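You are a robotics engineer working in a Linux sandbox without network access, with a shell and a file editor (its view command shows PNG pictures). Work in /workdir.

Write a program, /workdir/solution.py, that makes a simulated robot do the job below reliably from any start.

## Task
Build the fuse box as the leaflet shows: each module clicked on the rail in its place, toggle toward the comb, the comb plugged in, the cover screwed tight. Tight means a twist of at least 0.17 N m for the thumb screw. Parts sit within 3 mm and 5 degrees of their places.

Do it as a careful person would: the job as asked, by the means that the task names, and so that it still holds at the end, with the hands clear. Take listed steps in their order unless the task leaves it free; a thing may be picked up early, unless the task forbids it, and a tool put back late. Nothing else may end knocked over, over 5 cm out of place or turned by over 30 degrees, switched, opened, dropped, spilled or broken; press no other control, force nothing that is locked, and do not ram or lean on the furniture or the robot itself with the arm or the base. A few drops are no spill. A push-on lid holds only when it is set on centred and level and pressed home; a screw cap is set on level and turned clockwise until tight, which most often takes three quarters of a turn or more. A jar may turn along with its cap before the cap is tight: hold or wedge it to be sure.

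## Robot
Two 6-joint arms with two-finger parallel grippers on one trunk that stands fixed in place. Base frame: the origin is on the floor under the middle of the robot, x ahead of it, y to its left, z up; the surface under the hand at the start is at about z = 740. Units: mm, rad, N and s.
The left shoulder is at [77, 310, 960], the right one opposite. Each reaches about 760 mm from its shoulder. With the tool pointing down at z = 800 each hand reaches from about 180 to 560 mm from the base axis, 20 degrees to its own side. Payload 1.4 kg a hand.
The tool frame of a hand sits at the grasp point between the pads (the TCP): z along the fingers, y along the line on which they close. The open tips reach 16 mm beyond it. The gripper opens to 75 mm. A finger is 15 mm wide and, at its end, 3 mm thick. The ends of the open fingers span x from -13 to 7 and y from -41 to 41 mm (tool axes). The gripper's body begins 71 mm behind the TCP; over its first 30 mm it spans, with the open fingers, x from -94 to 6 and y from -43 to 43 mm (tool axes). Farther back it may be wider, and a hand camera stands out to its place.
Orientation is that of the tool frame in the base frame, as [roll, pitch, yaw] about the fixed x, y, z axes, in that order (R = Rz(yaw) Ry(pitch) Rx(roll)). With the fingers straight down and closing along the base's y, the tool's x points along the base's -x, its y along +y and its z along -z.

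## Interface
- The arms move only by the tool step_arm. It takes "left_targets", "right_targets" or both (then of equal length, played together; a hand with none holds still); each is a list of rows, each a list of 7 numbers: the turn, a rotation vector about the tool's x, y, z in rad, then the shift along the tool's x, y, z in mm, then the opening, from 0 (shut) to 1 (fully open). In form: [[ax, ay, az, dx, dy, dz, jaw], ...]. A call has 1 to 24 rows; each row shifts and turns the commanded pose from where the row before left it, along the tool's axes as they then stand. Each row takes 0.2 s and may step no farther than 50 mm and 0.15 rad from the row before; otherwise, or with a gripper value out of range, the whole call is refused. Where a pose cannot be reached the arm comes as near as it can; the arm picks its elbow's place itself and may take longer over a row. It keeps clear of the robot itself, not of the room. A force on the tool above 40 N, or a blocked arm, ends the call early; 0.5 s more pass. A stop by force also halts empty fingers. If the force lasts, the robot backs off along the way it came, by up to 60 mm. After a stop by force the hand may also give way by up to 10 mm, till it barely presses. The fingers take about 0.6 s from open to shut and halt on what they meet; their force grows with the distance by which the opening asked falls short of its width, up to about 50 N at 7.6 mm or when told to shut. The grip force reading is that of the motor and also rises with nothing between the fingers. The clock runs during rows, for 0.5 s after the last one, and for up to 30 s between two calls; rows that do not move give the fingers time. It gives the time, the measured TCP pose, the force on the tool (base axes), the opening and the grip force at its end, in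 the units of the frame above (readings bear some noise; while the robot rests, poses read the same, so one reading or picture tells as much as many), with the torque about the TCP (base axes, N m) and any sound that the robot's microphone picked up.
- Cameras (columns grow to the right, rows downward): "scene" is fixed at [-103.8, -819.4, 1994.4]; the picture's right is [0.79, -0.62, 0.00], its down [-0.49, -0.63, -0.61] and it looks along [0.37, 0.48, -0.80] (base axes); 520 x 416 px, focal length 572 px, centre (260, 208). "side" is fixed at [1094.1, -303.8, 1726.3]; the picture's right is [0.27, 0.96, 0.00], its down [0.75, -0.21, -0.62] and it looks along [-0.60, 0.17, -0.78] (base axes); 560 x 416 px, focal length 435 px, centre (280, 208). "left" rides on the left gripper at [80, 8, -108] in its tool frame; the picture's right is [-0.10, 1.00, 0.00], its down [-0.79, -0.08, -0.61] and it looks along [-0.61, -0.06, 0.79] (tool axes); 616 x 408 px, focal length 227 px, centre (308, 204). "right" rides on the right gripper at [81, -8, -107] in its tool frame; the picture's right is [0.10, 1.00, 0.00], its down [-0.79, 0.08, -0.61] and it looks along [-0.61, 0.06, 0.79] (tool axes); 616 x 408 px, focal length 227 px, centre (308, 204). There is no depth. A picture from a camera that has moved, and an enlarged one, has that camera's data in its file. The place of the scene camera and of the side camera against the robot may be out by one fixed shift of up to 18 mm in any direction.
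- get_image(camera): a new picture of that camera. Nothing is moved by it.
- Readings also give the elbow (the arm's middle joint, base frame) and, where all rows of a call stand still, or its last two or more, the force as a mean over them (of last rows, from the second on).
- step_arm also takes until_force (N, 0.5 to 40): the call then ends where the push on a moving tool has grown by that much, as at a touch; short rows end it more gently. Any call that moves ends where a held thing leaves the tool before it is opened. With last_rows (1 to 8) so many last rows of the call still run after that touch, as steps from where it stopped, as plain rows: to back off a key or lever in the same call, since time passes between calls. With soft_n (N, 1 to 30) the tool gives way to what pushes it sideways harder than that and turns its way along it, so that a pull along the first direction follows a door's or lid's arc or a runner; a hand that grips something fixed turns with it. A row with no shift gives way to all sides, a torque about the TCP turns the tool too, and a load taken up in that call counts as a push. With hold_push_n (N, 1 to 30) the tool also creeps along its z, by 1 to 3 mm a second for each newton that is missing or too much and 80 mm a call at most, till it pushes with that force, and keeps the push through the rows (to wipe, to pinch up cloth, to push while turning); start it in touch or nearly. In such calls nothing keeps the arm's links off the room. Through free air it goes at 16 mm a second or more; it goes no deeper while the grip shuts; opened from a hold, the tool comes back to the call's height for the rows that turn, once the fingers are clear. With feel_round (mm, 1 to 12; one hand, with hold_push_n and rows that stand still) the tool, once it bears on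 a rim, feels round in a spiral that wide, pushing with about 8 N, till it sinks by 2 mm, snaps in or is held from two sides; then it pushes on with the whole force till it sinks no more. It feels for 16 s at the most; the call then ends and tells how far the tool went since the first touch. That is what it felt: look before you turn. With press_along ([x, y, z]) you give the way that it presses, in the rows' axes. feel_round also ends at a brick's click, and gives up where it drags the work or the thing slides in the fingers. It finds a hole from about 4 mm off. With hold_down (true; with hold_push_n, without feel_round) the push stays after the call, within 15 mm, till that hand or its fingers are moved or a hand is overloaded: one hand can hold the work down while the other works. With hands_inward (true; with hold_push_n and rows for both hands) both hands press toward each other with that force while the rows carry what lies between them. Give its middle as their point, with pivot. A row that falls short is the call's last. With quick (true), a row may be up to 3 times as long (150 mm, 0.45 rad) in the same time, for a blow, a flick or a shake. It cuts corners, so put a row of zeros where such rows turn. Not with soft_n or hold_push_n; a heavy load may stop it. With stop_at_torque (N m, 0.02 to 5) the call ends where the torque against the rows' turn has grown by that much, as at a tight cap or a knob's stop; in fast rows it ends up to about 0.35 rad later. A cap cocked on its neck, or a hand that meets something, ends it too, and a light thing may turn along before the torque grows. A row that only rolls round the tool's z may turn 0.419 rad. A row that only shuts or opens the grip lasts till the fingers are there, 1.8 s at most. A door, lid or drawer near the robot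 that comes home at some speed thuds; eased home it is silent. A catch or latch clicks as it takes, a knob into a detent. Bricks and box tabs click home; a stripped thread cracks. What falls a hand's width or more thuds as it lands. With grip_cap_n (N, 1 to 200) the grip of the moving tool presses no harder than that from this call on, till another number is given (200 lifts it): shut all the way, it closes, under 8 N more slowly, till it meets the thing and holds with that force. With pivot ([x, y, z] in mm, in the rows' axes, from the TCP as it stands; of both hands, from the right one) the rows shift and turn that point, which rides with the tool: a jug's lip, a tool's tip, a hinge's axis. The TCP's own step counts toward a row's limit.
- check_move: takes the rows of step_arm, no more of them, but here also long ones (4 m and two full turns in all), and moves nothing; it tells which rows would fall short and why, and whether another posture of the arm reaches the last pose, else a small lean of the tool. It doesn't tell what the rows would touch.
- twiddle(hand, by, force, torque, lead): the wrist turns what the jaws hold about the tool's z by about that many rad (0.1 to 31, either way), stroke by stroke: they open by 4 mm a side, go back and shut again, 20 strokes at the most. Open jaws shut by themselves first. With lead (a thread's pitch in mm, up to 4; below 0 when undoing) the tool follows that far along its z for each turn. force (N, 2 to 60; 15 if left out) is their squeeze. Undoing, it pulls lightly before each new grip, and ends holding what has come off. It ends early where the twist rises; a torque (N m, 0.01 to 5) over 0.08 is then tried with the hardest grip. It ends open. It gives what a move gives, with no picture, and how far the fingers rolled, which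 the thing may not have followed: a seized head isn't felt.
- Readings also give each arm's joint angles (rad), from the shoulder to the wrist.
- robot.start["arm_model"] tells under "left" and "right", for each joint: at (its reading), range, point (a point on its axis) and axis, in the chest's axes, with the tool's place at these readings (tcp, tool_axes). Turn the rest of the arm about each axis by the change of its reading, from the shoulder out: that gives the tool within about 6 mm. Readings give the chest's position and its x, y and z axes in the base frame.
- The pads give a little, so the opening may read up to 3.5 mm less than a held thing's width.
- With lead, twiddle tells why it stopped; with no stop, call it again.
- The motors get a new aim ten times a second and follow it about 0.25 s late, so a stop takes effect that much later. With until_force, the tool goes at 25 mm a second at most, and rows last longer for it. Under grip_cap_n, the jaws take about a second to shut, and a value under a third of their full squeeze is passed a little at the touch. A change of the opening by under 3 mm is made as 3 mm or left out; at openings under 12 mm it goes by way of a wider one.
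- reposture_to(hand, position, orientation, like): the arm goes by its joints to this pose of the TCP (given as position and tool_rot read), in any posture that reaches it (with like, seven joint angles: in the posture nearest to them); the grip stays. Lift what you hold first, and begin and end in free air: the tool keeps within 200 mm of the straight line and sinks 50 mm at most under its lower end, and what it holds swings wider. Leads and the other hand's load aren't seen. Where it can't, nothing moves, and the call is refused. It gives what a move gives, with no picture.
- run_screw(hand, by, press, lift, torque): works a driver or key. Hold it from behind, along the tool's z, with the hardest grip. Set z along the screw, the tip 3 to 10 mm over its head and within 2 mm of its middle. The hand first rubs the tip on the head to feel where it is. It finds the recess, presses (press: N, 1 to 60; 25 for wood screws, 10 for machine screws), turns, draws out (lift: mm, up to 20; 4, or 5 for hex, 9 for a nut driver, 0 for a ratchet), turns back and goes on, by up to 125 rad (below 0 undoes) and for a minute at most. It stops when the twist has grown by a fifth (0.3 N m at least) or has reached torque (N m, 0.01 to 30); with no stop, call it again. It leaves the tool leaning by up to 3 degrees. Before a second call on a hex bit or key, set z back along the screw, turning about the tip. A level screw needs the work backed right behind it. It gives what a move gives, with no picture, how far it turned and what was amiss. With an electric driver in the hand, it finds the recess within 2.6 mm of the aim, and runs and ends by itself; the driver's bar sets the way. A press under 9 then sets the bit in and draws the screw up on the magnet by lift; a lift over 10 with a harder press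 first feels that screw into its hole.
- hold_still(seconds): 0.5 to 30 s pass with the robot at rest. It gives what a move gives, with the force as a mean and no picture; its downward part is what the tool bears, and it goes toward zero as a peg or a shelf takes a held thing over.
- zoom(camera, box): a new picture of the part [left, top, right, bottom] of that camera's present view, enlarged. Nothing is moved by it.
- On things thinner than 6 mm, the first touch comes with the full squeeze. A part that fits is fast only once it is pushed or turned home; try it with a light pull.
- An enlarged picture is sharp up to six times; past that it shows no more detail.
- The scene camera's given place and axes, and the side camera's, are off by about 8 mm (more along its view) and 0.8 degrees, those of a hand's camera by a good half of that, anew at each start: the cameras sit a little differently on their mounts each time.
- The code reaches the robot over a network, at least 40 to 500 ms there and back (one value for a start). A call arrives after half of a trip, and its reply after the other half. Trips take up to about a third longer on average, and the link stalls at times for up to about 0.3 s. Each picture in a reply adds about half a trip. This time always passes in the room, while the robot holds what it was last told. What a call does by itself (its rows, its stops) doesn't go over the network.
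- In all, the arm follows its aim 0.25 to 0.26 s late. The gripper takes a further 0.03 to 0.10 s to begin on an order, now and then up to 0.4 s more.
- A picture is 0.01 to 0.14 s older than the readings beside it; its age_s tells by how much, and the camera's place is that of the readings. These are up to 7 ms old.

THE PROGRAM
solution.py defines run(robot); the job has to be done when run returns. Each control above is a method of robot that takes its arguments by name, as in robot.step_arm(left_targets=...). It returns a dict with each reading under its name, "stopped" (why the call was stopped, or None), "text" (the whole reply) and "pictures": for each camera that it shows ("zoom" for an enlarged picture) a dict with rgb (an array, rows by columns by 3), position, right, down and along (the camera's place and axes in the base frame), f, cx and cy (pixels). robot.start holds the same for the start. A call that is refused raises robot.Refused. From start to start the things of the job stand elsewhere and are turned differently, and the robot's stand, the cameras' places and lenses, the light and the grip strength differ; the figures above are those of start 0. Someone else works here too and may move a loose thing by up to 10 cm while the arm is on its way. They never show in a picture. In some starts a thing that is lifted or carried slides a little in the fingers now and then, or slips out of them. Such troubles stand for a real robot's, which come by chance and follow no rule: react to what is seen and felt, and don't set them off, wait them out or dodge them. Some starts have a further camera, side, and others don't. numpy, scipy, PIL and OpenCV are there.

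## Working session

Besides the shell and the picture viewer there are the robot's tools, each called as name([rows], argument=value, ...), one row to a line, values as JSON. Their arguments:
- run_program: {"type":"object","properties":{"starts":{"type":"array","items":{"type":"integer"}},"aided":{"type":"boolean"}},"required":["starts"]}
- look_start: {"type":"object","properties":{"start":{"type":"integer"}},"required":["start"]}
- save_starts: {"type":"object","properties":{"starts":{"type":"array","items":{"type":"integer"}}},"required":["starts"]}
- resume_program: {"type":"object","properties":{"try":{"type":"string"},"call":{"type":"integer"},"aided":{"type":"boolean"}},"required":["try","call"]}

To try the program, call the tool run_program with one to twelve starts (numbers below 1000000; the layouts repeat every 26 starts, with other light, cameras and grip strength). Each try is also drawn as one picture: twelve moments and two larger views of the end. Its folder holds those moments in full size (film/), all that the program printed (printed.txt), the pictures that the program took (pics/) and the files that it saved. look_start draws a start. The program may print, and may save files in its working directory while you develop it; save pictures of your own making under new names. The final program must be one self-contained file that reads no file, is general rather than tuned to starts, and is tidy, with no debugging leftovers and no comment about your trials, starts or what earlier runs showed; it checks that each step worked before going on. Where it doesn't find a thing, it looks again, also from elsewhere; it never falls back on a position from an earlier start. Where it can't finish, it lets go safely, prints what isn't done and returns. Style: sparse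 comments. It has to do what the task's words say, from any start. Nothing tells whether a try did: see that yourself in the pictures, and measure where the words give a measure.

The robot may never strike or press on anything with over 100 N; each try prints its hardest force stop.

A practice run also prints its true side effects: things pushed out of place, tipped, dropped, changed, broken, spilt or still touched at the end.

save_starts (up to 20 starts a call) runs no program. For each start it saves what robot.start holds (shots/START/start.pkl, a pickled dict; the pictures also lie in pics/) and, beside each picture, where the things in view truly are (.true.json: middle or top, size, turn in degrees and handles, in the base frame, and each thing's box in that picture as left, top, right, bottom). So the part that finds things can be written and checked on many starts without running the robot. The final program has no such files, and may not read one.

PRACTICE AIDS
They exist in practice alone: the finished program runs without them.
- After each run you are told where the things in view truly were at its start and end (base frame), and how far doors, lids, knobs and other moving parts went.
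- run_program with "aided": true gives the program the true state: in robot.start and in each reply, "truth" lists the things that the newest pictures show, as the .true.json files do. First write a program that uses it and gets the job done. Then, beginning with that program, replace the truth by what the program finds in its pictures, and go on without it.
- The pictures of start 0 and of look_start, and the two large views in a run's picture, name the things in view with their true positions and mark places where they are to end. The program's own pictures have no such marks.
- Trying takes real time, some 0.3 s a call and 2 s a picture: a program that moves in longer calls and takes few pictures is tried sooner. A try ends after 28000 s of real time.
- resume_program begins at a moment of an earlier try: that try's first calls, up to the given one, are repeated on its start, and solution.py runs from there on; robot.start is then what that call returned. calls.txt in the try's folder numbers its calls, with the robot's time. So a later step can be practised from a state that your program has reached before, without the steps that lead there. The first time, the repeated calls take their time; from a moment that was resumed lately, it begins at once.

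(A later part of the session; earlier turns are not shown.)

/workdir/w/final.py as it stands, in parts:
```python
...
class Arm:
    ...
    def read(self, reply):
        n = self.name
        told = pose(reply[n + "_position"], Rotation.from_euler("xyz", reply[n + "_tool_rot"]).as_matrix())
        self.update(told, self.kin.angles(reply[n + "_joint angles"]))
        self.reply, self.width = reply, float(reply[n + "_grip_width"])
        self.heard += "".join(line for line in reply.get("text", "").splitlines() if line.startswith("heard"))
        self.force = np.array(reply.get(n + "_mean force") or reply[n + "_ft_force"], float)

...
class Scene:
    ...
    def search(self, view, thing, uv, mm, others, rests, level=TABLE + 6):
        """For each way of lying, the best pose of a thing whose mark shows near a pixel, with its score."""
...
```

run_program(starts=[27,28,29,30,31,32,33,34,35,36,37,38])

```text
start 27: the program ran to its end; ended at 3047 s after 1642 calls; force stops 0; side effects: none; picture: runs/047_start27/film.png
truly, at the start (base frame, mm): fuse box middle [620.0, -70.0, 785.0], turned -90.0 degrees; neutral bar middle [513.0, 180.0, 754.0], turned -103.0 degrees; earth bar middle [580.0, 442.0, 766.0], turned 1.0 degrees; busbar comb middle [306.0, -181.0, 749.0], turned -165.0 degrees; fuse box cover middle [508.0, -553.0, 785.0], turned -17.0 degrees; earth leakage module middle [653.0, 149.0, 758.0], turned -60.0 degrees; rail breaker middle [425.0, 270.0, 792.0], turned -89.0 degrees; rail breaker middle [423.0, 414.0, 792.0], turned -89.0 degrees; rail breaker middle [541.0, 320.0, 792.0], turned -89.0 degrees; rail breaker middle [542.0, 272.0, 792.0], turned -89.0 degrees; rail breaker middle [424.0, 366.0, 792.0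], turned -89.0 degrees; rail breaker middle [424.0, 318.0, 792.0], turned -89.0 degrees; thumb screw middle [402.0, -140.0, 755.0], turned 80.0 degrees; thumb screw middle [453.0, -92.0, 755.0], turned -96.0 degrees; breaker board middle [519.0, 344.0, 749.0], turned -89.0 degrees; cover board middle [493.0, -415.0, 754.0], turned -95.0 degrees
truly, at the end (base frame, mm): fuse box middle [355.0, -14.0, 785.0], turned -91.0 degrees; neutral bar middle [414.0, 31.0, 776.0], turned -91.0 degrees; busbar comb middle [307.0, -21.0, 817.0], turned -91.0 degrees; fuse box cover middle [354.0, -14.0, 813.0], turned -91.0 degrees; earth leakage module middle [344.0, 40.0, 803.0], turned -91.0 degrees; rail breaker middle [343.0, 13.0, 803.0], turned -91.0 degrees; rail breaker middle [343.0, -23.0, 803.0], turned -91.0 degrees; rail breaker middle [343.0, -5.0, 803.0], turned -91.0 degrees; rail breaker middle [342.0, -59.0, 803.0], turned -91.0 degrees; rail breaker middle [342.0, -41.0, 803.0], turned -91.0 degrees; rail breaker middle [341.0, -77.0, 803.0], turned -91.0 degrees; thumb screw middle [357.0, 96.0, 833.0], turned -95.0 degrees; thumb screw middle [352.0, -124.0, 833.0], turned -69.0 degrees; cover board middle [493.0, -415.0, 754.0], turned -95.0 degrees; breaker board middle [519.0, 344.0, 749.0], turned -89.0 degrees
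seated|13|[935] the fingers missed the comb.|[966] the fingers missed the comb.|[993] the fingers missed the comb.|[1022] the fingers missed the comb.

start 28: the program ran to its end; ended at 2594 s after 1372 calls; force stops 0; side effects: none; picture: runs/047_start28/film.png
truly, at the start (base frame, mm): fuse box middle [620.0, -70.0, 785.0], turned -90.0 degrees; neutral bar middle [689.0, 144.0, 754.0], turned 166.0 degrees; earth bar middle [539.0, 178.0, 754.0], turned 91.0 degrees; busbar comb middle [417.0, -130.0, 749.0], turned -18.0 degrees; fuse box cover middle [514.0, -485.0, 788.0], turned -82.0 degrees; earth leakage module middle [635.0, 288.0, 770.0], turned -58.0 degrees; rail breaker middle [416.0, 265.0, 792.0], turned -85.0 degrees; rail breaker middle [403.0, 409.0, 792.0], turned -85.0 degrees; rail breaker middle [528.0, 323.0, 792.0], turned -85.0 degrees; rail breaker middle [532.0, 275.0, 792.0], turned -85.0 degrees; rail breaker middle [407.0, 361.0, 792.0], turned -85.0 degrees; rail breaker middle [411.0, 313.0, 792.0], turned -85.0 degrees; thumb screw middle [468.0, -260.0, 767.0], turned 63.0 degrees; thumb screw middle [565.0, -274.0, 767.0], turned 148.0 degrees; breaker board middle [504.0, 345.0, 749.0], turned -85.0 degrees; cover board middle [543.0, -384.0, 754.0], turned -88.0 degrees
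truly, at the end (base frame, mm): fuse box middle [355.0, -10.0, 785.0], turned -90.0 degrees; neutral bar middle [414.0, 36.0, 776.0], turned 90.0 degrees; earth bar middle [413.0, -56.0, 776.0], turned 90.0 degrees; busbar comb middle [307.0, -18.0, 817.0], turned -90.0 degrees; fuse box cover middle [356.0, -9.0, 813.0], turned -90.0 degrees; earth leakage module middle [344.0, 44.0, 803.0], turned -90.0 degrees; rail breaker middle [344.0, 18.0, 803.0], turned -90.0 degrees; rail breaker middle [343.0, -18.0, 803.0], turned -90.0 degrees; rail breaker middle [343.0, 0.0, 803.0], turned -90.0 degrees; rail breaker middle [343.0, -36.0, 803.0], turned -90.0 degrees; rail breaker middle [343.0, -54.0, 803.0], turned -91.0 degrees; rail breaker middle [343.0, -72.0, 803.0], turned -90.0 degrees; thumb screw middle [356.0, 100.0, 833.0], turned 30.0 degrees; thumb screw middle [355.0, -120.0, 833.0], turned -147.0 degrees; breaker board middle [504.0, 345.0, 749.0], turned -85.0 degrees; cover board middle [543.0, -384.0, 754.0], turned -88.0 degrees
seated|13|[871] the fingers missed the comb.

start 29: the program ran to its end; ended at 2624 s after 1517 calls; force stops 0; side effects: none; picture: runs/047_start29/film.png
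truly, at the start (base frame, mm): fuse box middle [608.0, -64.0, 785.0], turned -88.0 degrees; neutral bar middle [326.0, 227.0, 754.0], turned 124.0 degrees; earth bar middle [627.0, 299.0, 766.0], turned 125.0 degrees; busbar comb middle [363.0, -96.0, 749.0], turned 104.0 degrees; fuse box cover middle [528.0, -491.0, 787.0], turned -10.0 degrees; earth leakage module middle [737.0, 347.0, 758.0], turned 11.0 degrees; rail breaker middle [420.0, 261.0, 792.0], turned -89.0 degrees; rail breaker middle [417.0, 405.0, 792.0], turned -89.0 degrees; rail breaker middle [536.0, 310.0, 792.0], turned -89.0 degrees; rail breaker middle [537.0, 262.0, 792.0], turned -89.0 degrees; rail breaker middle [418.0, 357.0, 792.0], turned -89.0 degrees; rail breaker middle [419.0, 309.0, 792.0], turned -89.0 degrees; thumb screw middle [384.0, -212.0, 755.0], turned -28.0 degrees; thumb screw middle [463.0, -227.0, 755.0], turned -55.0 degrees; breaker board middle [513.0, 334.0, 749.0], turned -89.0 degrees; cover board middle [515.0, -413.0, 754.0], turned -99.0 degrees
truly, at the end (base frame, mm): fuse box middle [347.0, 14.0, 785.0], turned -89.0 degrees; neutral bar middle [405.0, 60.0, 776.0], turned 91.0 degrees; earth bar middle [406.0, -32.0, 776.0], turned 91.0 degrees; busbar comb middle [300.0, 5.0, 817.0], turned -89.0 degrees; fuse box cover middle [347.0, 13.0, 813.0], turned -90.0 degrees; earth leakage module middle [335.0, 67.0, 803.0], turned -89.0 degrees; rail breaker middle [335.0, 41.0, 803.0], turned -89.0 degrees; rail breaker middle [335.0, 23.0, 803.0], turned -90.0 degrees; rail breaker middle [335.0, 5.0, 803.0], turned -90.0 degrees; rail breaker middle [336.0, -13.0, 803.0], turned -89.0 degrees; rail breaker middle [336.0, -31.0, 803.0], turned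 -90.0 degrees; rail breaker middle [336.0, -49.0, 803.0], turned -90.0 degrees; thumb screw middle [346.0, 124.0, 833.0], turned -40.0 degrees; thumb screw middle [348.0, -96.0, 833.0], turned 9.0 degrees; cover board middle [515.0, -413.0, 754.0], turned -99.0 degrees; breaker board middle [513.0, 334.0, 749.0], turned -89.0 degrees
seated|13|[342] the earth leakage module could not be lined up with its place.|[471] could not get a good grip on the earth leakage module.

start 30: the program ran to its end; ended at 3180 s after 2226 calls; force stops 0; side effects: none; picture: runs/047_start30/film.png
truly, at the start (base frame, mm): fuse box middle [670.0, -120.0, 785.0], turned -90.0 degrees; neutral bar middle [742.0, 405.0, 754.0], turned -76.0 degrees; earth bar middle [615.0, 123.0, 754.0], turned -57.0 degrees; busbar comb middle [462.0, -179.0, 749.0], turned 84.0 degrees; fuse box cover middle [560.0, -567.0, 788.0], turned -176.0 degrees; earth leakage module middle [497.0, 48.0, 758.0], turned -128.0 degrees; rail breaker middle [459.0, 220.0, 792.0], turned -89.0 degrees; rail breaker middle [458.0, 364.0, 792.0], turned -89.0 degrees; rail breaker middle [576.0, 269.0, 792.0], turned -89.0 degrees; rail breaker middle [576.0, 221.0, 792.0], turned -89.0 degrees; rail breaker middle [458.0, 316.0, 792.0], turned -89.0 degrees; rail breaker middle [459.0, 268.0, 792.0], turned -89.0 degrees; thumb screw middle [387.0, -103.0, 755.0], turned 95.0 degrees; thumb screw middle [387.0, -213.0, 755.0], turned 146.0 degrees; cover board middle [548.0, -464.0, 754.0], turned -79.0 degrees; breaker board middle [554.0, 293.0, 749.0], turned -89.0 degrees
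truly, at the end (base frame, mm): fuse box middle [346.0, -20.0, 785.0], turned -94.0 degrees; neutral bar middle [407.0, 23.0, 776.0], turned 87.0 degrees; earth bar middle [401.0, -70.0, 776.0], turned -94.0 degrees; busbar comb middle [298.0, -26.0, 817.0], turned -94.0 degrees; fuse box cover middle [346.0, -19.0, 813.0], turned -93.0 degrees; earth leakage module middle [337.0, 34.0, 803.0], turned -94.0 degrees; rail breaker middle [335.0, 8.0, 803.0], turned -94.0 degrees; rail breaker middle [334.0, -10.0, 803.0], turned -94.0 degrees; rail breaker middle [333.0, -28.0, 803.0], turned -94.0 degrees; rail breaker middle [332.0, -46.0, 803.0], turned -94.0 degrees; rail breaker middle [331.0, -64.0, 803.0], turned -94.0 degrees; rail breaker middle [330.0, -82.0, 803.0], turned -94.0 degrees; thumb screw middle [352.0, 90.0, 833.0], turned 179.0 degrees; thumb screw middle [339.0, -130.0, 833.0], turned -165.0 degrees; cover board middle [548.0, -464.0, 754.0], turned -79.0 degrees; breaker board middle [554.0, 293.0, 749.0], turned -89.0 degrees
seated|13|[803] the green bar could not be lined up with its place.|[976] the green bar does not sit in its place.|[1669] the fingers missed the comb.|[1696] the fingers missed the comb.|[1724] the fingers missed the comb.|[1754] the fingers missed the comb.

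start 31: the program ran to its end; ended at 1689 s after 978 calls; force stops 0; side effects: none; picture: runs/047_start31/film.png
truly, at the start (base frame, mm): fuse box middle [595.0, -43.0, 785.0], turned -92.0 degrees; neutral bar middle [621.0, 475.0, 746.0], turned -58.0 degrees; earth bar middle [455.0, 478.0, 746.0], turned 34.0 degrees; busbar comb middle [289.0, -112.0, 749.0], turned -101.0 degrees; fuse box cover middle [475.0, -472.0, 788.0], turned 67.0 degrees; earth leakage module middle [714.0, 340.0, 758.0], turned 156.0 degrees; rail breaker middle [424.0, 271.0, 792.0], turned -93.0 degrees; rail breaker middle [431.0, 415.0, 792.0], turned -93.0 degrees; rail breaker middle [543.0, 313.0, 792.0], turned -93.0 degrees; rail breaker middle [541.0, 265.0, 792.0], turned -93.0 degrees; rail breaker middle [429.0, 367.0, 792.0], turned -93.0 degrees; rail breaker middle [427.0, 319.0, 792.0], turned -93.0 degrees; thumb screw middle [362.0, -249.0, 755.0], turned -161.0 degrees; thumb screw middle [433.0, -234.0, 755.0], turned -152.0 degrees; breaker board middle [523.0, 338.0, 749.0], turned -93.0 degrees; cover board middle [515.0, -393.0, 754.0], turned -94.0 degrees
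truly, at the end (base frame, mm): fuse box middle [350.0, 20.0, 785.0], turned -89.0 degrees; neutral bar middle [407.0, 67.0, 776.0], turned -89.0 degrees; earth bar middle [409.0, -25.0, 776.0], turned 91.0 degrees; busbar comb middle [279.0, 11.0, 774.0], turned -89.0 degrees; fuse box cover middle [475.0, -472.0, 788.0], turned 67.0 degrees; earth leakage module middle [337.0, 74.0, 803.0], turned -89.0 degrees; rail breaker middle [337.0, 47.0, 803.0], turned -89.0 degrees; rail breaker middle [338.0, 11.0, 803.0], turned -89.0 degrees; rail breaker middle [338.0, 29.0, 803.0], turned -89.0 degrees; rail breaker middle [338.0, -7.0, 803.0], turned -89.0 degrees; rail breaker middle [339.0, -25.0, 803.0], turned -89.0 degrees; rail breaker middle [339.0, -43.0, 803.0], turned -89.0 degrees; thumb screw middle [362.0, -249.0, 755.0], turned -161.0 degrees; thumb screw middle [433.0, -234.0, 755.0], turned -152.0 degrees; cover board middle [515.0, -393.0, 754.0], turned -94.0 degrees; breaker board middle [523.0, 338.0, 749.0], turned -93.0 degrees
seated|9|[932] found no way to handle the comb.|[940] found no way to handle the comb.|[948] found no way to handle the comb.|[956] found no way to handle the comb.|[964] found no way to handle the comb.|[972] found no way to handle the comb.

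start 32: the program ran to its end; ended at 4712 s after 2786 calls; force stops 0; side effects: none; picture: runs/047_start32/film.png
truly, at the start (base frame, mm): fuse box middle [670.0, -120.0, 785.0], turned -90.0 degrees; neutral bar middle [695.0, 324.0, 766.0], turned -43.0 degrees; earth bar middle [661.0, 444.0, 754.0], turned -68.0 degrees; busbar comb middle [476.0, -47.0, 749.0], turned -62.0 degrees; fuse box cover middle [508.0, -552.0, 788.0], turned -86.0 degrees; earth leakage module middle [608.0, 111.0, 758.0], turned 1.0 degrees; rail breaker middle [459.0, 224.0, 792.0], turned -88.0 degrees; rail breaker middle [454.0, 368.0, 792.0], turned -88.0 degrees; rail breaker middle [574.0, 276.0, 792.0], turned -88.0 degrees; rail breaker middle [576.0, 228.0, 792.0], turned -88.0 degrees; rail breaker middle [456.0, 320.0, 792.0], turned -88.0 degrees; rail breaker middle [457.0, 272.0, 792.0], turned -88.0 degrees; thumb screw middle [352.0, -198.0, 755.0], turned -93.0 degrees; thumb screw middle [361.0, -124.0, 755.0], turned -145.0 degrees; breaker board middle [551.0, 299.0, 749.0], turned -88.0 degrees
truly, at the end (base frame, mm): fuse box middle [331.0, 9.0, 785.0], turned -92.0 degrees; neutral bar middle [391.0, 53.0, 776.0], turned -92.0 degrees; earth bar middle [387.0, -39.0, 776.0], turned 88.0 degrees; busbar comb middle [260.0, 2.0, 773.0], turned -92.0 degrees; fuse box cover middle [483.0, -447.0, 788.0], turned -80.0 degrees; earth leakage module middle [321.0, 64.0, 803.0], turned -92.0 degrees; rail breaker middle [320.0, 37.0, 803.0], turned -92.0 degrees; rail breaker middle [319.0, 19.0, 803.0], turned -92.0 degrees; rail breaker middle [319.0, 1.0, 803.0], turned -92.0 degrees; rail breaker middle [317.0, -35.0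, 803.0], turned -92.0 degrees; rail breaker middle [318.0, -17.0, 803.0], turned -92.0 degrees; rail breaker middle [317.0, -53.0, 803.0], turned -92.0 degrees; thumb screw middle [350.0, -269.0, 755.0], turned -148.0 degrees; thumb screw middle [263.0, -240.0, 755.0], turned 136.0 degrees; cover board middle [546.0, -460.0, 754.0], turned -99.0 degrees
seated|9|[1480] could not get a good grip on the comb.|[1501] the fingers missed the comb.|[2093] could not get a good grip on the comb.|[2448] the comb was not found.|[2616] the comb was not found.|File "/workdir/w/exp/harness.py", line 16, in call if time.time()-T0>LIMIT[0]: raise Wall('wall limit') harness.Wall: wall limit

start 33: the program ran to its end; ended at 2274 s after 1395 calls; force stops 0; side effects: none; picture: runs/047_start33/film.png
truly, at the start (base frame, mm): fuse box middle [608.0, -66.0, 785.0], turned -92.0 degrees; neutral bar middle [668.0, 377.0, 763.0], turned 167.0 degrees; earth bar middle [650.0, 126.0, 754.0], turned -158.0 degrees; busbar comb middle [621.0, -329.0, 766.0], turned -6.0 degrees; fuse box cover middle [507.0, -445.0, 788.0], turned 172.0 degrees; earth leakage module middle [666.0, 483.0, 764.0], turned 88.0 degrees; rail breaker middle [420.0, 270.0, 792.0], turned -89.0 degrees; rail breaker middle [417.0, 414.0, 792.0], turned -89.0 degrees; rail breaker middle [536.0, 321.0, 792.0], turned -89.0 degrees; rail breaker middle [537.0, 273.0, 792.0], turned -89.0 degrees; rail breaker middle [418.0, 366.0, 792.0], turned -89.0 degrees; rail breaker middle [419.0, 318.0, 792.0], turned -89.0 degrees; thumb screw middle [410.0, -116.0, 755.0], turned 163.0 degrees; thumb screw middle [532.0, -276.0, 767.0], turned 175.0 degrees; breaker board middle [513.0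, 344.0, 749.0], turned -89.0 degrees; cover board middle [543.0, -416.0, 754.0], turned -96.0 degrees
truly, at the end (base frame, mm): fuse box middle [335.0, -36.0, 785.0], turned -92.0 degrees; neutral bar middle [395.0, 8.0, 776.0], turned -92.0 degrees; earth bar middle [392.0, -84.0, 776.0], turned 88.0 degrees; busbar comb middle [286.0, -44.0, 817.0], turned -92.0 degrees; fuse box cover middle [335.0, -37.0, 813.0], turned -92.0 degrees; earth leakage module middle [325.0, 18.0, 803.0], turned -92.0 degrees; rail breaker middle [324.0, -9.0, 803.0], turned -91.0 degrees; rail breaker middle [323.0, -45.0, 803.0], turned -91.0 degrees; rail breaker middle [323.0, -27.0, 803.0], turned -92.0 degrees; rail breaker middle [322.0, -63.0, 803.0], turned -92.0 degrees; rail breaker middle [322.0, -81.0, 803.0], turned -92.0 degrees; rail breaker middle [321.0, -99.0, 803.0], turned -92.0 degrees; thumb screw middle [338.0, 74.0, 833.0], turned 105.0 degrees; thumb screw middle [332.0, -146.0, 833.0], turned 11.0 degrees; breaker board middle [513.0, 344.0, 749.0], turned -89.0 degrees; cover board middle [543.0, -416.0, 754.0], turned -96.0 degrees
seated|13

start 34: the program ran to its end; ended at 2565 s after 1430 calls; force stops 1, the hardest at 40 N; side effects: none; picture: runs/047_start34/film.png
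truly, at the start (base frame, mm): fuse box middle [670.0, -20.0, 785.0], turned -90.0 degrees; neutral bar middle [426.0, 189.0, 754.0], turned -177.0 degrees; earth bar middle [487.0, 533.0, 754.0], turned 130.0 degrees; busbar comb middle [411.0, -102.0, 749.0], turned -26.0 degrees; fuse box cover middle [584.0, -405.0, 788.0], turned -7.0 degrees; earth leakage module middle [587.0, 196.0, 758.0], turned -132.0 degrees; rail breaker middle [455.0, 324.0, 792.0], turned -90.0 degrees; rail breaker middle [456.0, 468.0, 792.0], turned -90.0 degrees; rail breaker middle [572.0, 371.0, 792.0], turned -90.0 degrees; rail breaker middle [572.0, 323.0, 792.0], turned -90.0 degrees; rail breaker middle [455.0, 420.0, 792.0], turned -90.0 degrees; rail breaker middle [455.0, 372.0, 792.0], turned -90.0 degrees; thumb screw middle [488.0, 27.0, 755.0], turned 144.0 degrees; thumb screw middle [715.0, -300.0, 767.0], turned 91.0 degrees; breaker board middle [550.0, 396.0, 749.0], turned -90.0 degrees
truly, at the end (base frame, mm): fuse box middle [350.0, -2.0, 785.0], turned -91.0 degrees; neutral bar middle [409.0, 43.0, 776.0], turned 89.0 degrees; earth bar middle [408.0, -49.0, 776.0], turned 89.0 degrees; busbar comb middle [302.0, -9.0, 817.0], turned -91.0 degrees; fuse box cover middle [350.0, -2.0, 813.0], turned -91.0 degrees; earth leakage module middle [339.0, 53.0, 803.0], turned -91.0 degrees; rail breaker middle [339.0, 25.0, 803.0], turned -91.0 degrees; rail breaker middle [338.0, 7.0, 803.0], turned -91.0 degrees; rail breaker middle [338.0, -11.0, 803.0], turned -91.0 degrees; rail breaker middle [337.0, -47.0, 803.0], turned -91.0 degrees; rail breaker middle [338.0, -29.0, 803.0], turned -91.0 degrees; rail breaker middle [337.0, -65.0, 803.0], turned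 -91.0 degrees; thumb screw middle [352.0, 108.0, 833.0], turned -39.0 degrees; thumb screw middle [348.0, -112.0, 833.0], turned 166.0 degrees; breaker board middle [550.0, 396.0, 749.0], turned -90.0 degrees
seated|13|[413]STOP left stopped in row 3 (left hand): the force on the tool passed i

start 35: the program ran to its end; ended at 1698 s after 1165 calls; force stops 0; side effects: none; picture: runs/047_start35/film.png
truly, at the start (base frame, mm): fuse box middle [608.0, -125.0, 785.0], turned -88.0 degrees; neutral bar middle [708.0, 225.0, 754.0], turned -96.0 degrees; earth bar middle [688.0, 392.0, 746.0], turned 138.0 degrees; busbar comb middle [354.0, -176.0, 749.0], turned -155.0 degrees; fuse box cover middle [584.0, -554.0, 788.0], turned -44.0 degrees; earth leakage module middle [636.0, 85.0, 758.0], turned -103.0 degrees; rail breaker middle [430.0, 200.0, 792.0], turned -87.0 degrees; rail breaker middle [421.0, 344.0, 792.0], turned -87.0 degrees; rail breaker middle [544.0, 255.0, 792.0], turned -87.0 degrees; rail breaker middle [547.0, 207.0, 792.0], turned -87.0 degrees; rail breaker middle [424.0, 296.0, 792.0], turned -87.0 degrees; rail breaker middle [427.0, 248.0, 792.0], turned -87.0 degrees; thumb screw middle [440.0, -134.0, 755.0], turned -119.0 degrees; thumb screw middle [703.0, -388.0, 767.0], turned -144.0 degrees; breaker board middle [520.0, 278.0, 749.0], turned -87.0 degrees
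truly, at the end (base frame, mm): fuse box middle [336.0, -17.0, 785.0], turned -90.0 degrees; neutral bar middle [394.0, 30.0, 776.0], turned 90.0 degrees; earth bar middle [394.0, -62.0, 776.0], turned 90.0 degrees; busbar comb middle [268.0, -26.0, 769.0], turned -90.0 degrees; fuse box cover middle [584.0, -554.0, 788.0], turned -44.0 degrees; earth leakage module middle [324.0, 38.0, 803.0], turned -90.0 degrees; rail breaker middle [324.0, 10.0, 803.0], turned -90.0 degrees; rail breaker middle [324.0, -8.0, 803.0], turned -90.0 degrees; rail breaker middle [324.0, -26.0, 803.0], turned -90.0 degrees; rail breaker middle [324.0, -62.0, 803.0], turned -90.0 degrees; rail breaker middle [324.0, -44.0, 803.0], turned -90.0 degrees; rail breaker middle [324.0, -80.0, 803.0], turned -90.0 degrees; thumb screw middle [347.0, -486.0, 752.0], turned -98.0 degrees; thumb screw middle [703.0, -388.0, 767.0], turned -144.0 degrees; cover board middle [540.0, -466.0, 754.0], turned -102.0 degrees
seated|9|[1119] found no way to handle the comb.|[1127] found no way to handle the comb.|[1135] found no way to handle the comb.|[1143] found no way to handle the comb.|[1151] found no way to handle the comb.|[1159] found no way to handle the comb.

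start 36: the program ran to its end; ended at 2073 s after 1228 calls; force stops 0; side effects: none; picture: runs/047_start36/film.png
truly, at the start (base frame, mm): fuse box middle [601.0, -43.0, 785.0], turned -90.0 degrees; neutral bar middle [342.0, 276.0, 754.0], turned -88.0 degrees; earth bar middle [714.0, 351.0, 754.0], turned 119.0 degrees; busbar comb middle [593.0, -231.0, 749.0], turned 176.0 degrees; fuse box cover middle [560.0, -427.0, 788.0], turned 164.0 degrees; earth leakage module middle [572.0, 179.0, 758.0], turned 2.0 degrees; rail breaker middle [432.0, 261.0, 792.0], turned -90.0 degrees; rail breaker middle [432.0, 405.0, 792.0], turned -90.0 degrees; rail breaker middle [549.0, 308.0, 792.0], turned -90.0 degrees; rail breaker middle [549.0, 260.0, 792.0], turned -90.0 degrees; rail breaker middle [432.0, 357.0, 792.0], turned -90.0 degrees; rail breaker middle [432.0, 309.0, 792.0], turned -90.0 degrees; thumb screw middle [483.0, -278.0, 767.0], turned 31.0 degrees; thumb screw middle [346.0, -163.0, 755.0], turned -90.0 degrees; breaker board middle [527.0, 332.0, 749.0], turned -90.0 degrees; cover board middle [545.0, -387.0, 754.0], turned -99.0 degrees
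truly, at the end (base frame, mm): fuse box middle [351.0, 40.0, 785.0], turned -92.0 degrees; neutral bar middle [410.0, 84.0, 776.0], turned 88.0 degrees; earth bar middle [407.0, -8.0, 776.0], turned -92.0 degrees; busbar comb middle [303.0, 32.0, 817.0], turned -92.0 degrees; fuse box cover middle [350.0, 39.0, 813.0], turned -92.0 degrees; earth leakage module middle [340.0, 94.0, 803.0], turned -92.0 degrees; rail breaker middle [339.0, 67.0, 803.0], turned -92.0 degrees; rail breaker middle [339.0, 49.0, 803.0], turned -92.0 degrees; rail breaker middle [338.0, 31.0, 803.0], turned -92.0 degrees; rail breaker middle [338.0, 13.0, 803.0], turned -92.0 degrees; rail breaker middle [337.0, -5.0, 803.0], turned -92.0 degrees; rail breaker middle [336.0, -23.0, 803.0], turned -92.0 degrees; thumb screw middle [347.0, -70.0, 833.0], turned 19.0 degrees; thumb screw middle [354.0, 150.0, 833.0], turned 7.0 degrees; cover board middle [545.0, -387.0, 754.0], turned -99.0 degrees; breaker board middle [527.0, 332.0, 749.0], turned -90.0 degrees
seated|13|[770]STOP left stopped in row 1 (left hand): the held thing left the tool;

start 37: the program ran to its end; ended at 3591 s after 2449 calls; force stops 0; side effects: none; picture: runs/047_start37/film.png
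truly, at the start (base frame, mm): fuse box middle [620.0, -20.0, 785.0], turned -90.0 degrees; neutral bar middle [494.0, 548.0, 754.0], turned 80.0 degrees; earth bar middle [356.0, 508.0, 754.0], turned -88.0 degrees; busbar comb middle [422.0, 36.0, 749.0], turned -137.0 degrees; fuse box cover middle [474.0, -488.0, 785.0], turned -162.0 degrees; earth leakage module middle [377.0, 239.0, 758.0], turned -5.0 degrees; rail breaker middle [431.0, 316.0, 792.0], turned -90.0 degrees; rail breaker middle [431.0, 460.0, 792.0], turned -90.0 degrees; rail breaker middle [548.0, 364.0, 792.0], turned -90.0 degrees; rail breaker middle [548.0, 316.0, 792.0], turned -90.0 degrees; rail breaker middle [431.0, 412.0, 792.0], turned -90.0 degrees; rail breaker middle [431.0, 364.0, 792.0], turned -90.0 degrees; thumb screw middle [348.0, -138.0, 755.0], turned 14.0 degrees; thumb screw middle [477.0, -266.0, 767.0], turned 26.0 degrees; cover board middle [522.0, -368.0, 754.0], turned -78.0 degrees; breaker board middle [526.0, 388.0, 749.0], turned -90.0 degrees
truly, at the end (base frame, mm): fuse box middle [351.0, 12.0, 785.0], turned -91.0 degrees; neutral bar middle [410.0, 57.0, 776.0], turned -92.0 degrees; earth bar middle [408.0, -35.0, 776.0], turned 89.0 degrees; busbar comb middle [279.0, 5.0, 773.0], turned -91.0 degrees; fuse box cover middle [474.0, -488.0, 785.0], turned -162.0 degrees; earth leakage module middle [340.0, 67.0, 803.0], turned -92.0 degrees; rail breaker middle [339.0, 40.0, 803.0], turned -92.0 degrees; rail breaker middle [339.0, 22.0, 803.0], turned -92.0 degrees; rail breaker middle [339.0, 4.0, 803.0], turned -92.0 degrees; rail breaker middle [338.0, -32.0, 803.0], turned -92.0 degrees; rail breaker middle [338.0, -14.0, 803.0], turned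 -92.0 degrees; rail breaker middle [337.0, -50.0, 803.0], turned -92.0 degrees; thumb screw middle [334.0, -208.0, 755.0], turned -2.0 degrees; thumb screw middle [477.0, -266.0, 767.0], turned 26.0 degrees; cover board middle [522.0, -368.0, 754.0], turned -78.0 degrees; breaker board middle [526.0, 388.0, 749.0], turned -90.0 degrees
seated|9|[1345] the comb was not found.|[1758] the comb was not found.|[1949] the comb was not found.|[2114] the comb was not found.|[2279] the comb was not found.|[2444] the comb was not found.

start 38: the program ran to its end; ended at 1432 s after 1007 calls; force stops 0; side effects: none; picture: runs/047_start38/film.png
truly, at the start (base frame, mm): fuse box middle [597.0, -52.0, 785.0], turned -92.0 degrees; neutral bar middle [613.0, 473.0, 754.0], turned -126.0 degrees; earth bar middle [382.0, 200.0, 746.0], turned -159.0 degrees; busbar comb middle [582.0, -293.0, 766.0], turned 12.0 degrees; fuse box cover middle [539.0, -489.0, 788.0], turned 88.0 degrees; earth leakage module middle [489.0, 499.0, 758.0], turned 59.0 degrees; rail breaker middle [425.0, 258.0, 792.0], turned -90.0 degrees; rail breaker middle [425.0, 402.0, 792.0], turned -90.0 degrees; rail breaker middle [542.0, 306.0, 792.0], turned -90.0 degrees; rail breaker middle [542.0, 258.0, 792.0], turned -90.0 degrees; rail breaker middle [425.0, 354.0, 792.0], turned -90.0 degrees; rail breaker middle [425.0, 306.0, 792.0], turned -90.0 degrees; thumb screw middle [617.0, -242.0, 767.0], turned 60.0 degrees; thumb screw middle [445.0, -119.0, 755.0], turned -101.0 degrees; cover board middle [534.0, -400.0, 754.0], turned -78.0 degrees; breaker board middle [520.0, 330.0, 749.0], turned -90.0 degrees
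truly, at the end (base frame, mm): fuse box middle [361.0, -1.0, 785.0], turned -91.0 degrees; neutral bar middle [420.0, 44.0, 776.0], turned 89.0 degrees; earth bar middle [418.0, -48.0, 776.0], turned -91.0 degrees; busbar comb middle [294.0, -9.0, 771.0], turned -90.0 degrees; fuse box cover middle [539.0, -489.0, 788.0], turned 88.0 degrees; earth leakage module middle [349.0, 53.0, 803.0], turned -91.0 degrees; rail breaker middle [349.0, 26.0, 803.0], turned -91.0 degrees; rail breaker middle [349.0, 8.0, 803.0], turned -91.0 degrees; rail breaker middle [349.0, -10.0, 803.0], turned -91.0 degrees; rail breaker middle [348.0, -46.0, 803.0], turned -91.0 degrees; rail breaker middle [348.0, -28.0, 803.0], turned -91.0 degrees; rail breaker middle [348.0, -64.0, 803.0], turned -91.0 degrees; thumb screw middle [617.0, -242.0, 767.0], turned 60.0 degrees; thumb screw middle [302.0, -480.0, 752.0], turned -79.0 degrees; cover board middle [534.0, -400.0, 754.0], turned -78.0 degrees; breaker board middle [520.0, 330.0, 749.0], turned -90.0 degrees
seated|9|[961] found no way to handle the comb.|[969] found no way to handle the comb.|[977] found no way to handle the comb.|[985] found no way to handle the comb.|[993] found no way to handle the comb.|[1001] found no way to handle the comb.
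```

```bash
cd /workdir/runs; for s in 31 38; do echo == $s; awk '/STATE red breaker/{f=1} f' 047_start$s/log.txt | cut -c1-150 | head -62; done
```

```text
== 31
[816] == STATE red breaker t 1362.6 cpu 94.69 wall 1714.95
[816] chain comb ['right 11.8 air', 'left 6.6 fit']
[821] track comb 0.52 [-0.1 -0.6  0.6] z 740.1
[823] track comb 0.52 [-0.5 -0.3 -1.8] z 738.3
[828] at grasp [ 0.1 -0.1 -0.  -0.1 -0.1 -0.1]
[829] closed comb 10.9 of 11.8
[832] held comb 0.38 0.51 [ 0.4  0.1 -0.   0.1 -0.3  0.5]
[832] chain comb ['right 11.8 air', 'left 6.6 fit']
[835] held comb 0.44 0.48 [0. 0. 0. 0. 0. 0.]
[840] offered 0.45 0.64 0.37 0.39 [ 0.9  1.3  1.1 -0.6  0.5  1.3] [ 0.2 -1.1  0.9 -0.9  0.5  0.5]
[843] offered 0.45 0.47 0.26 0.35 [-0.2 -1.6  0.2 -1.5  0.  -1.5] [-0.2  1.2 -0.9 -0.8  0.6  0.9]
[855] closed comb 6.2 of 6.6
[861] held comb 0.38 0.64 [-0.6  0.   2.1 -1.7  1.5  0.4]
[863] chain comb ['left 6.6 fit']
[867] held comb 0.43 0.49 [ 0.6  0.6  0.3 -2.4  1.2 -0. ]
[868] box left 0.55 off [ 1.6 -1.  -0.4 -5.7  0.7  2.4]
[869] held comb 0.49 0.52 [0. 0. 0. 0. 0. 0.]
[874] box left 0.53 off [ 0.  -0.7 -0.2 -1.9  1.4  0.2]
[875] held comb 0.5 0.54 [0. 0. 0. 0. 0. 0.]
[875] aligned 8.5 [ 1.   0.   0.6  0.2  0.2 -0.3]
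[879] box left 0.49 off [ 0.1 -0.3  0.1 -1.5  1.9 -1.2]
[880] held comb 0.47 0.51 [0. 0. 0. 0. 0. 0.]
[880] aligned 8.5 [-0.1 -0.3  0.6  0.2  0.3  0.2]
[881]   dip [0. 0. 0.] [-1.7  1.9  3.5  1.   0.9  0.2] [-4.   5.2 -0.4]
[882]   feed 0.99 [-1.2  1.3  3.   0.3  0.3  0.2] [ 5.1 -8.   2.1]
[883]   feed -1.51 [-1.3  1.3  2.9  0.3  0.3  0.2] [ 1.9 -1.6  6.6]
[884]   feed -4.01 [-1.1  1.5  2.7  0.3  0.3  0.2] [ 1.1 -2.4  8.4]
[885]   press 5 [-0.5  2.2  2.3] [ 2.9 -5.  13.8]
[886]   press 10 [-0.6  2.4  1.7] [ 0.5 -3.  18.4]
[893] box left 0.54 off [-0.4  0.6 -0.8  1.7  3.7  0.5]
[894] inspect comb 0.2 [ 5.4  3.6  6.4  1.7 -4.3 -0.1]
[894] TROUBLE Trying again: the comb does not sit in its place.
[894] == STATE trouble t 1506.3 cpu 104.37 wall 1871.86
[900] box left 0.5 off [ 1.8  0.  -1.1 -2.6  1.6  0.5]
[907] detect comb 0.0 False
[914] detect comb 0.0 False
[922] detect comb 0.0 False
[922] detect comb 0.46 (array([279.7,   3. , 773.5]), array([ 0., -0., -1.]))
[922] chain comb None
[924] track comb 0.66 [-0.5  0.6 -0. ] z 761.4
[924] chain comb None
[924] chain comb None
[924] chain comb None
[924] TROUBLE Trying again: found no way to handle the comb.
[924] == STATE trouble t 1552.8 cpu 121.84 wall 1925.59
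[930] box left 0.47 off [ 2.   0.3 -0.6 -1.5  0.4  3.2]
[930] chain comb None
[932] track comb 0.7 [-0.3 -0.3 -0.4] z 761.5
[932] chain comb None
[932] chain comb None
[932] TROUBLE Trying again: found no way to handle the comb.
[932] == STATE trouble t 1575.7 cpu 129.88 wall 1948.51
[938] box left 0.47 off [ 1.  -0.  -1.1 -1.1  2.7  1.4]
[938] chain comb None
[940] track comb 0.68 [-0.8  0.  -0.4] z 761.3
[940] chain comb None
[940] chain comb None
[940] TROUBLE Trying again: found no way to handle the comb.
[940] == STATE trouble t 1595.5 cpu 138.08 wall 1968.4
[946] box left 0.46 off [ 0.3  0.1 -0.5 -1.7  3.4  1.2]
[946] chain comb None
[948] track comb 0.67 [ 0.2 -0.3 -0.6] z 761.3
== 38
[796] == STATE red breaker t 1057.6 cpu 106.2 wall 1478.74
[796] chain comb ['right 6.6 air', 'left 11.8 air', 'right 6.6 fit']
[802] around cover board 0.36 183 0.04 [-4.6 -6.7 -2. ]
[802] around thumb screw 0.64 77 0.06 [-7.2 -5.6  1.6]
[802] track comb 0.56 [-2.8 -3.5 -4.1] z 747.8
[804] track comb 0.51 [-1.1 -0.2 -0.4] z 747.4
[808] at grasp [-0.6  0.3  0.7 -0.  -0.   0.1]
[809] closed comb 6.1 of 6.6
[812] held comb 0.31 0.56 [ 1.   1.6  5.  -2.2  2.9  0.3]
[812] chain comb ['right 6.6 air', 'left 11.8 air', 'right 6.6 fit']
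[815] held comb 0.33 0.53 [ 0.5 -0.7 -3.3  0.1 -0.   0.1]
[820] offered 0.46 0.34 0.43 0.49 [-1.3 -0.  -3.  -3.9  2.  -2.3] [-2.5 -2.1  1.  -3.   1.4 -2.6]
[823] offered 0.47 0.38 0.39 0.5 [-0.5  0.6  0.1  2.6 -2.   0.3] [ 0.2  0.3  0.8  2.4 -2.3  0.8]
[829] closed comb 11.0 of 11.8
[835] held comb 0.41 0.49 [ 0.1  0.1  0.6  0.1 -0.2 -0.3]
[837] chain comb ['left 11.8 air', 'right 6.6 fit']
[839] held comb 0.49 0.52 [0. 0. 0. 0. 0. 0.]
[844] offered 0.43 0.51 0.27 0.46 [ 1.3 -1.9  4.2  0.6 -1.1  0.5] [ 0.2 -0.5 -0.3 -0.1 -0.1  0.1]
[847] offered 0.28 0.42 0.27 0.45 [-1.6  1.1  0.4  1.5  0.3  1.4] [-0.3  0.7  0.3  0.3  0.2 -0.2]
[857] closed comb 6.5 of 6.6
[863] held comb 0.23 0.54 [ 0.8 -0.2  4.8  2.   1.8  0.1]
[865] chain comb ['right 6.6 fit']
[869] held comb 0.34 0.51 [-2.5 -0.6  1.4  2.5 -6.   0.8]
[870] box right 0.46 off [ 1.2  0.3  0.7 -0.7 -1.6  0.1]
[871] held comb 0.51 0.55 [0. 0. 0. 0. 0. 0.]
[878] box right 0.44 off [-0.9 -0.5  1.  -3.8  2.5  3. ]
[879] held comb 0.48 0.51 [0. 0. 0. 0. 0. 0.]
[879] aligned 8.5 [ 2.9  2.2 -2.3 -0.2  0.1 -0.1]
[884] box right 0.45 off [-1.1 -1.4  0.9 -5.7  2.9  1.5]
[885] held comb 0.49 0.53 [0. 0. 0. 0. 0. 0.]
[885] aligned 8.5 [ 0.4  0.8 -1.3 -0.6  0.4 -0.3]
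[888] box right 0.42 off [-0.6 -0.9 -0.1 -4.   1.9  0.8]
[889] held comb 0.49 0.52 [0. 0. 0. 0. 0. 0.]
[889] aligned 8.5 [-0.2 -0.1  1.7 -0.6  0.4 -0. ]
[890]   dip [0. 0. 0.] [-1.  -1.2  8.8 -0.9  0.6 -0. ] [-2.8 -4.3  0.2]
[891]   feed 6.31 [-1.1 -1.3  8.1 -0.1  0.  -0.1] [6.8 9.  0.4]
[892]   feed 3.81 [-1.2 -1.4  7.6 -0.1 -0.  -0.1] [-3.7 -4.9  2.5]
[893]   feed 1.31 [-1.  -1.2  7.3 -0.  -0.  -0.1] [0.4 0.8 6.7]
[894]   press 3 [-1.3 -1.7  6.4] [1.8 2.4 9.3]
[895]   press 6 [-1.9 -2.   4.8] [ 0.5  0.5 10.9]
[897] box right 0.43 off [-0.7 -0.1 -1.3 -1.   3.4  1.6]
[898] held comb 0.51 0.55 [0. 0. 0. 0. 0. 0.]
[898]   stuck [-1.8 -2.4  6.  -0.3  0.1 -0.1]
[903] box right 0.43 off [-0.8 -0.6  0.4 -2.   2.9  1.1]
[904] held comb 0.5 0.54 [0. 0. 0. 0. 0. 0.]
[904] aligned 8.5 [ 0.2  0.1 -1.7 -0.3  0.2 -0. ]
[905]   dip [0. 0. 0.] [-0.2 -0.4  6.  -0.5  0.3 -0. ] [-0.9 -2.2  1.8]
[906]   feed 3.48 [ 0.3  0.2  5.6  0.3 -0.2 -0. ] [5.8 9.6 0.8]
[907]   feed 0.98 [ 0.5  0.5  5.1  0.3 -0.3 -0. ] [-1.7 -2.4  4. ]
[908]   feed -1.52 [ 0.4  0.4  4.8  0.3 -0.3 -0. ] [0.8 1.9 7. ]
[909]   press 3 [-0.1 -0.   4.8] [1.4 1.7 9.4]
[910]   press 6 [-1.  -1.2  2. ] [-0.4 -1.4 10.3]
[912] box right 0.43 off [-0.8  0.3 -0.9  0.   2.6  1.5]
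[913] held comb 0.48 0.55 [-1.4 -0.1 -0.5  0.3 -5.9  0.2]
[913]   stuck [-0.3 -0.   3.3  5.7 -0.4 -0.6]
[914]   press 5 [-0.5  0.4  2.7] [ 0.1 -0.1  9.6]
[915]   press 10 [-1.   0.4  1.4] [-0.8 -1.1 14.1]
[922] box right 0.45 off [-0.4 -0.1  1.1 -1.6  0.5  2.1]
[923] inspect comb 0.11 [ 3.  -3.   0.   0.2  0.3  0.4]
[923] TROUBLE Trying again: the comb does not sit in its place.
[923] == STATE trouble t 1248.6 cpu 128.62 wall 1711.16
[929] box right 0.44 off [2.3 0.7 0.7 2.8 1.9 0.6]
```

```bash
cd /workdir/w; cat show3.py; ls ../runs/047_start31/v | awk -F_ '$1>=860 && $1<=895' | tr '\n' ' '; python show2.py 047_start31:880 047_start31:894; grep -n "def comb_shape" -A12 src/c_models.py; grep -n "PIN_" src/c_models.py | head
```

```text
from show import *
ims=[]
for a in sys.argv[1:]:
    r,n=a.split(':')
    for f in sorted(glob.glob(f'/workdir/runs/{r}/v/{int(n):04d}_*'))[:1]:
        v,it,nm=loadv(f);sh,T,_=it[0];c=v.project(apply(T,sh.middle));h=v.scale(apply(T,sh.middle))*sh.radius*1.5
        k=400/(2*h);M=np.float32([[k,0,-k*(c[0]-h)],[0,k,-k*(c[1]-h)]])
        im=cv2.warpAffine(v.rgb,M,(400,400),flags=cv2.INTER_CUBIC);im=(255*(im/255.)**.6).astype(np.uint8)
        o=Outline(v,sh,T,it[0][2],most=200)
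        for p in o.uv@M[:,:2].T+M[:,2]: cv2.circle(im,(int(p[0]*16),int(p[1]*16)),16,(0,255,0),-1,cv2.LINE_AA,4)
        cv2.putText(im,a,(5,18),0,.5,(255,255,0),1);ims.append(im)
cv2.imwrite('/workdir/w/o.png',tile(ims,4)[...,::-1])
0861_held.pkl 0867_held.pkl 0868_box.pkl 0869_held.pkl 0869_sight.pkl 0874_box.pkl 0875_held.pkl 0875_sight.pkl 0879_box.pkl 0880_held.pkl 0880_sight.pkl 0893_box.pkl 0894_inspect.pkl 45:def comb_shape():
46-    pins = [drum((k * PITCH, 0, 0.2), (k * PITCH, 0, PIN), 1.7, "copper") for k in range(-3, 4)]
47-    return Shape([block(60.8, (-14.2, 3.8), (PIN, 12), "copper"), block(60.8, (-14.2, -7.6), (12, 24), "black")] + pins)
48-
49-
50-def cover_shape():
51-    s = frame((-134, 134), (-89, 89), (-131, 131), (-86, 86), (0, COVER_TOP), "white")
52-    s += frame((-131, 131), (-86, 86), (-72.9, 72.9), span(RAIL_Y, 46.6), (COVER_TOP - 2.4, COVER_TOP), "white")
53-    s += [block(73.5, span(y, 6.2), (COVER_TOP, RIB_TOP), "white") for y in RIBS_Y]
54-    s += [spot((e * POST_X, 0, COVER_TOP), Z, 3.2, "black") for e in (-1, 1)]
55-    sign = [(-100, 47.5), (-70, 47.5), (-85, 73.3)]
56-    s.append(Solid([(x, y, COVER_TOP + z) for x, y in sign for z in (-0.6, 0.04)], "yellow", flat=True))
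57-    return Shape(s)
9:SHOULDER, NOSE, PIN_Y, PIN, PIN_HOLE = 50.0, 72.0, -32.0, 9.6, 8.0
35:                  spot((hole, PIN_Y, SHOULDER), Z, 3.1, "black"), spot((hole, -PIN_Y, SHOULDER), Z, 3.0, "steel")])
```

View /workdir/w/o.png

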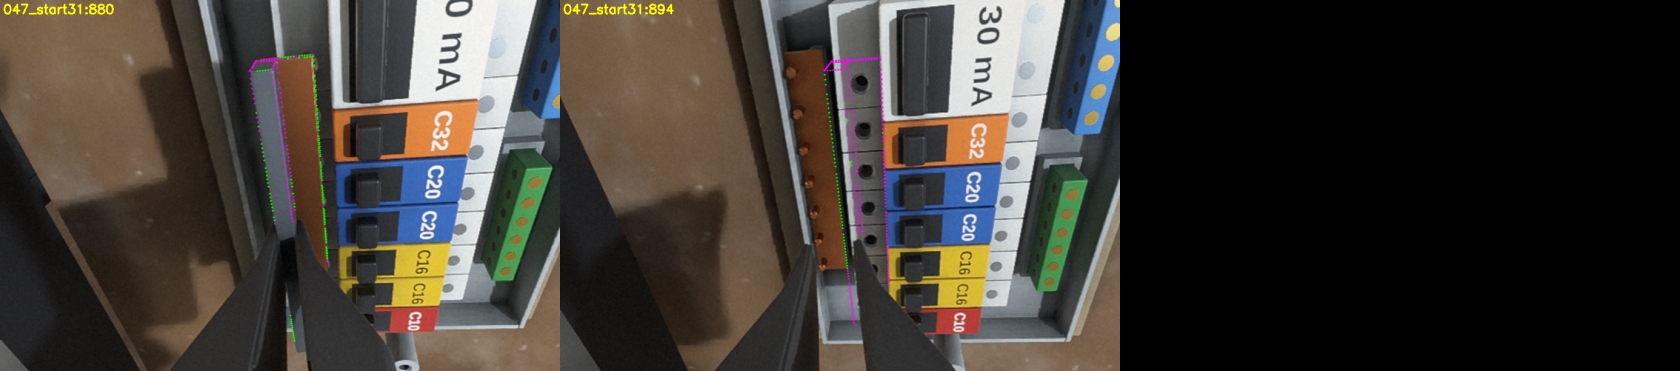

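```bash
cd /workdir/runs; cat > ../w/exp/combs.py <<'E'
import sys,glob,re
for d in [x for p in sys.argv[1:] for x in sorted(glob.glob(f'/workdir/runs/{p}_start*'),key=lambda s:int(s.split('start')[-1]))]:
    L=open(d+'/log.txt').read().splitlines();out=[];on=False
    for l in L:
        m=re.search(r"chain comb \['(\w)\w+ 6.6 fit'\]",l)
        if m: on=True;out=[m[1]]
        if not on: continue
        v=re.findall(r'\[([-\d. ]+)\]',l[l.index(']')+1:])
        f=lambda s,n=3:','.join(s.split()[:n])
        if ' dip' in l: out.append('D'+f(v[1]))
        if 'feed' in l: out.append(v[0].split()[2])
        if 'press' in l: out.append('p'+v[0].split()[2])
        if 'stuck' in l: out.append('S'+f(v[0],4))
        if 'inspect comb' in l: print(d[14:],*out,'=>',l.split()[3],f(v[0]));on=False
E
python ../w/exp/combs.py 043 044 047 | cut -c1-210
```

```text
043_start10 l D0.,-0.2,6.4 4.1 1. -0.1 -0.8 p-2.3 p-2.8 => 0.44 0.7,-0.1,-1.4
043_start11 r D-0.,-0.1,8.1 6.6 6.3 5.9 p3.8 p2.6 S-0.3,-2.6,5.1,-1.9 D0.5,0.5,9.1 7.7 6.2 3.5 3.4 3.2 p2.2 p0.5 => 0.48 1.4,-0.6,-0.7
043_start12 r D0.1,0.7,8.4 6.9 2.8 2.6 1.8 -0.7 p-6.1 p-7.7 => 0.54 1.5,-1.,0.3
043_start14 l D0.5,0.4,7.7 6.3 3.8 2.8 -0.3 -0.9 p-1.5 p-2.7 => 0.47 0.5,-0.3,-0.6
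043_start15 l D-0.2,0.1,7.9 6.8 3.2 1.3 -1.1 -1.3 p-3.7 p-3.7 => 0.5 1.3,0.1,-0.8
043_start16 r D-0.1,-0.3,7.2 6.4 6.4 6.3 p-3.3 p-4.3 S1.,4.,-6.,8. p-6.2 p-7.2 => 0.58 1.6,-0.3,-0.2
043_start17 l D-0.2,0.3,8.2 1.2 -0.5 -1. -1.3 -2.1 p-4.4 p-5. => 0.41 1.1,0.4,-1.9
043_start19 l D0.,0.5,7.5 8.5 6.3 3.1 2.6 p-2.1 p-3.1 => 0.4 0.6,-0.3,1.1
043_start20 l D0.3,-0.7,7.8 4.7 4.6 0.9 0.1 -0.2 p-2.4 p-2.9 => 0.42 1.1,-0.,-1.1
043_start21 l D-0.3,1.,6. 1.5 1.5 -3. -3.2 p-4.6 p-5.5 => 0.5 1.4,0.1,-1.6
044_start2 l D-0.3,-0.2,8.2 5.1 2. 1.9 -0.3 -0.4 p-1.6 p-5. => 0.44 1.3,0.4,0.
044_start3 l D0.1,-0.9,9.3 8.3 8.5 8.1 p8.7 p5.6 S-0.9,-1.,6.2,-3.1 D0.4,-0.4,6.9 2.2 2.1 0.6 0.4 p-1.1 p-3.3 => 0.4 1.1,0.1,0.3
044_start4 l D0.1,-0.4,8. 2.9 0.8 0.4 -1.7 -1.7 p-7.1 p-8.5 => 0.58 1.5,0.6,0.
044_start8 l D0.9,-1.3,8.6 1.8 4.2 1.2 0.2 -0.4 p-1.4 p-5.1 => 0.51 1.9,0.2,0.
044_start9 l D-0.1,-0.5,8. 2.4 0.7 0.4 -0.9 -1. p-2.2 p-3.9 => 0.36 1.5,0.,0.3
044_start13 r D0.7,-0.1,9.2 8.6 7.6 7.1 p6.4 p5.1 S0.1,-1.6,5.4,-0.2 D-0.8,0.2,7.1 5.9 3.3 0.6 0.6 0.2 p-1.4 p-6.5 => 0.4 1.5,0.5,0.
044_start18 l D-0.1,-0.1,8.2 3.5 3.6 -0.2 -0.2 -0.6 p-2. p-4.5 => 0.42 1.4,0.1,0.6
044_start22 l D-1.3,1.2,5.4 1.9 -0.1 -0.4 -4.9 p-5.5 p-6.2 => 0.55 2.4,0.5,0.
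044_start24 r D0.6,0.5,8.4 6.4 5.1 2.9 0.7 -1.1 p-12.8 p-14. => 0.42 1.7,-1.6,0.
044_start25 l D-0.5,0.4,5.9 3.7 3.6 3.3 3. p-6.5 p-7.3 => 0.58 2.,1.3,0.
044_start26 l D0.5,0.7,5.6 1.1 0.8 0.8 0.3 p-1.8 p-2.6 => 0.46 1.2,1.,0.
047_start27 l D-1.4,0.8,3.6 0.9 -1.8 -4.2 p-5.5 p-6.7 => 0.52 1.8,1.,0.1
047_start28 l D-0.,0.9,6.1 3.2 0.9 -0.5 -0.7 p-1.5 p-2.3 => 0.44 0.8,1.4,0.
047_start29 l D0.4,-0.2,7.7 3.4 2.2 -0.3 -1.8 -3.3 p-5. p-5.6 => 0.49 1.7,1.5,-0.
047_start30 l D0.7,0.1,7.7 2.9 0.4 1.6 -1. -2.2 p-5.4 p-7.6 => 0.47 1.8,0.8,0.
047_start31 l D-1.7,1.9,3.5 3. 2.9 2.7 p2.3 p1.7 => 0.2 5.4,3.6,6.4
047_start32 l D0.1,0.3,6.3 3.6 3. 2.6 2.6 p2.2 p1.4 => 0.22 3.7,2.9,-0.Traceback (most recent call last):
  File "/workdir/runs/../w/exp/combs.py", line 8, in <module>
    v=re.findall(r'\[([-\d. ]+)\]',l[l.index(']')+1:])
                                     ~~~~~~~^^^^^
ValueError: substring not found
```

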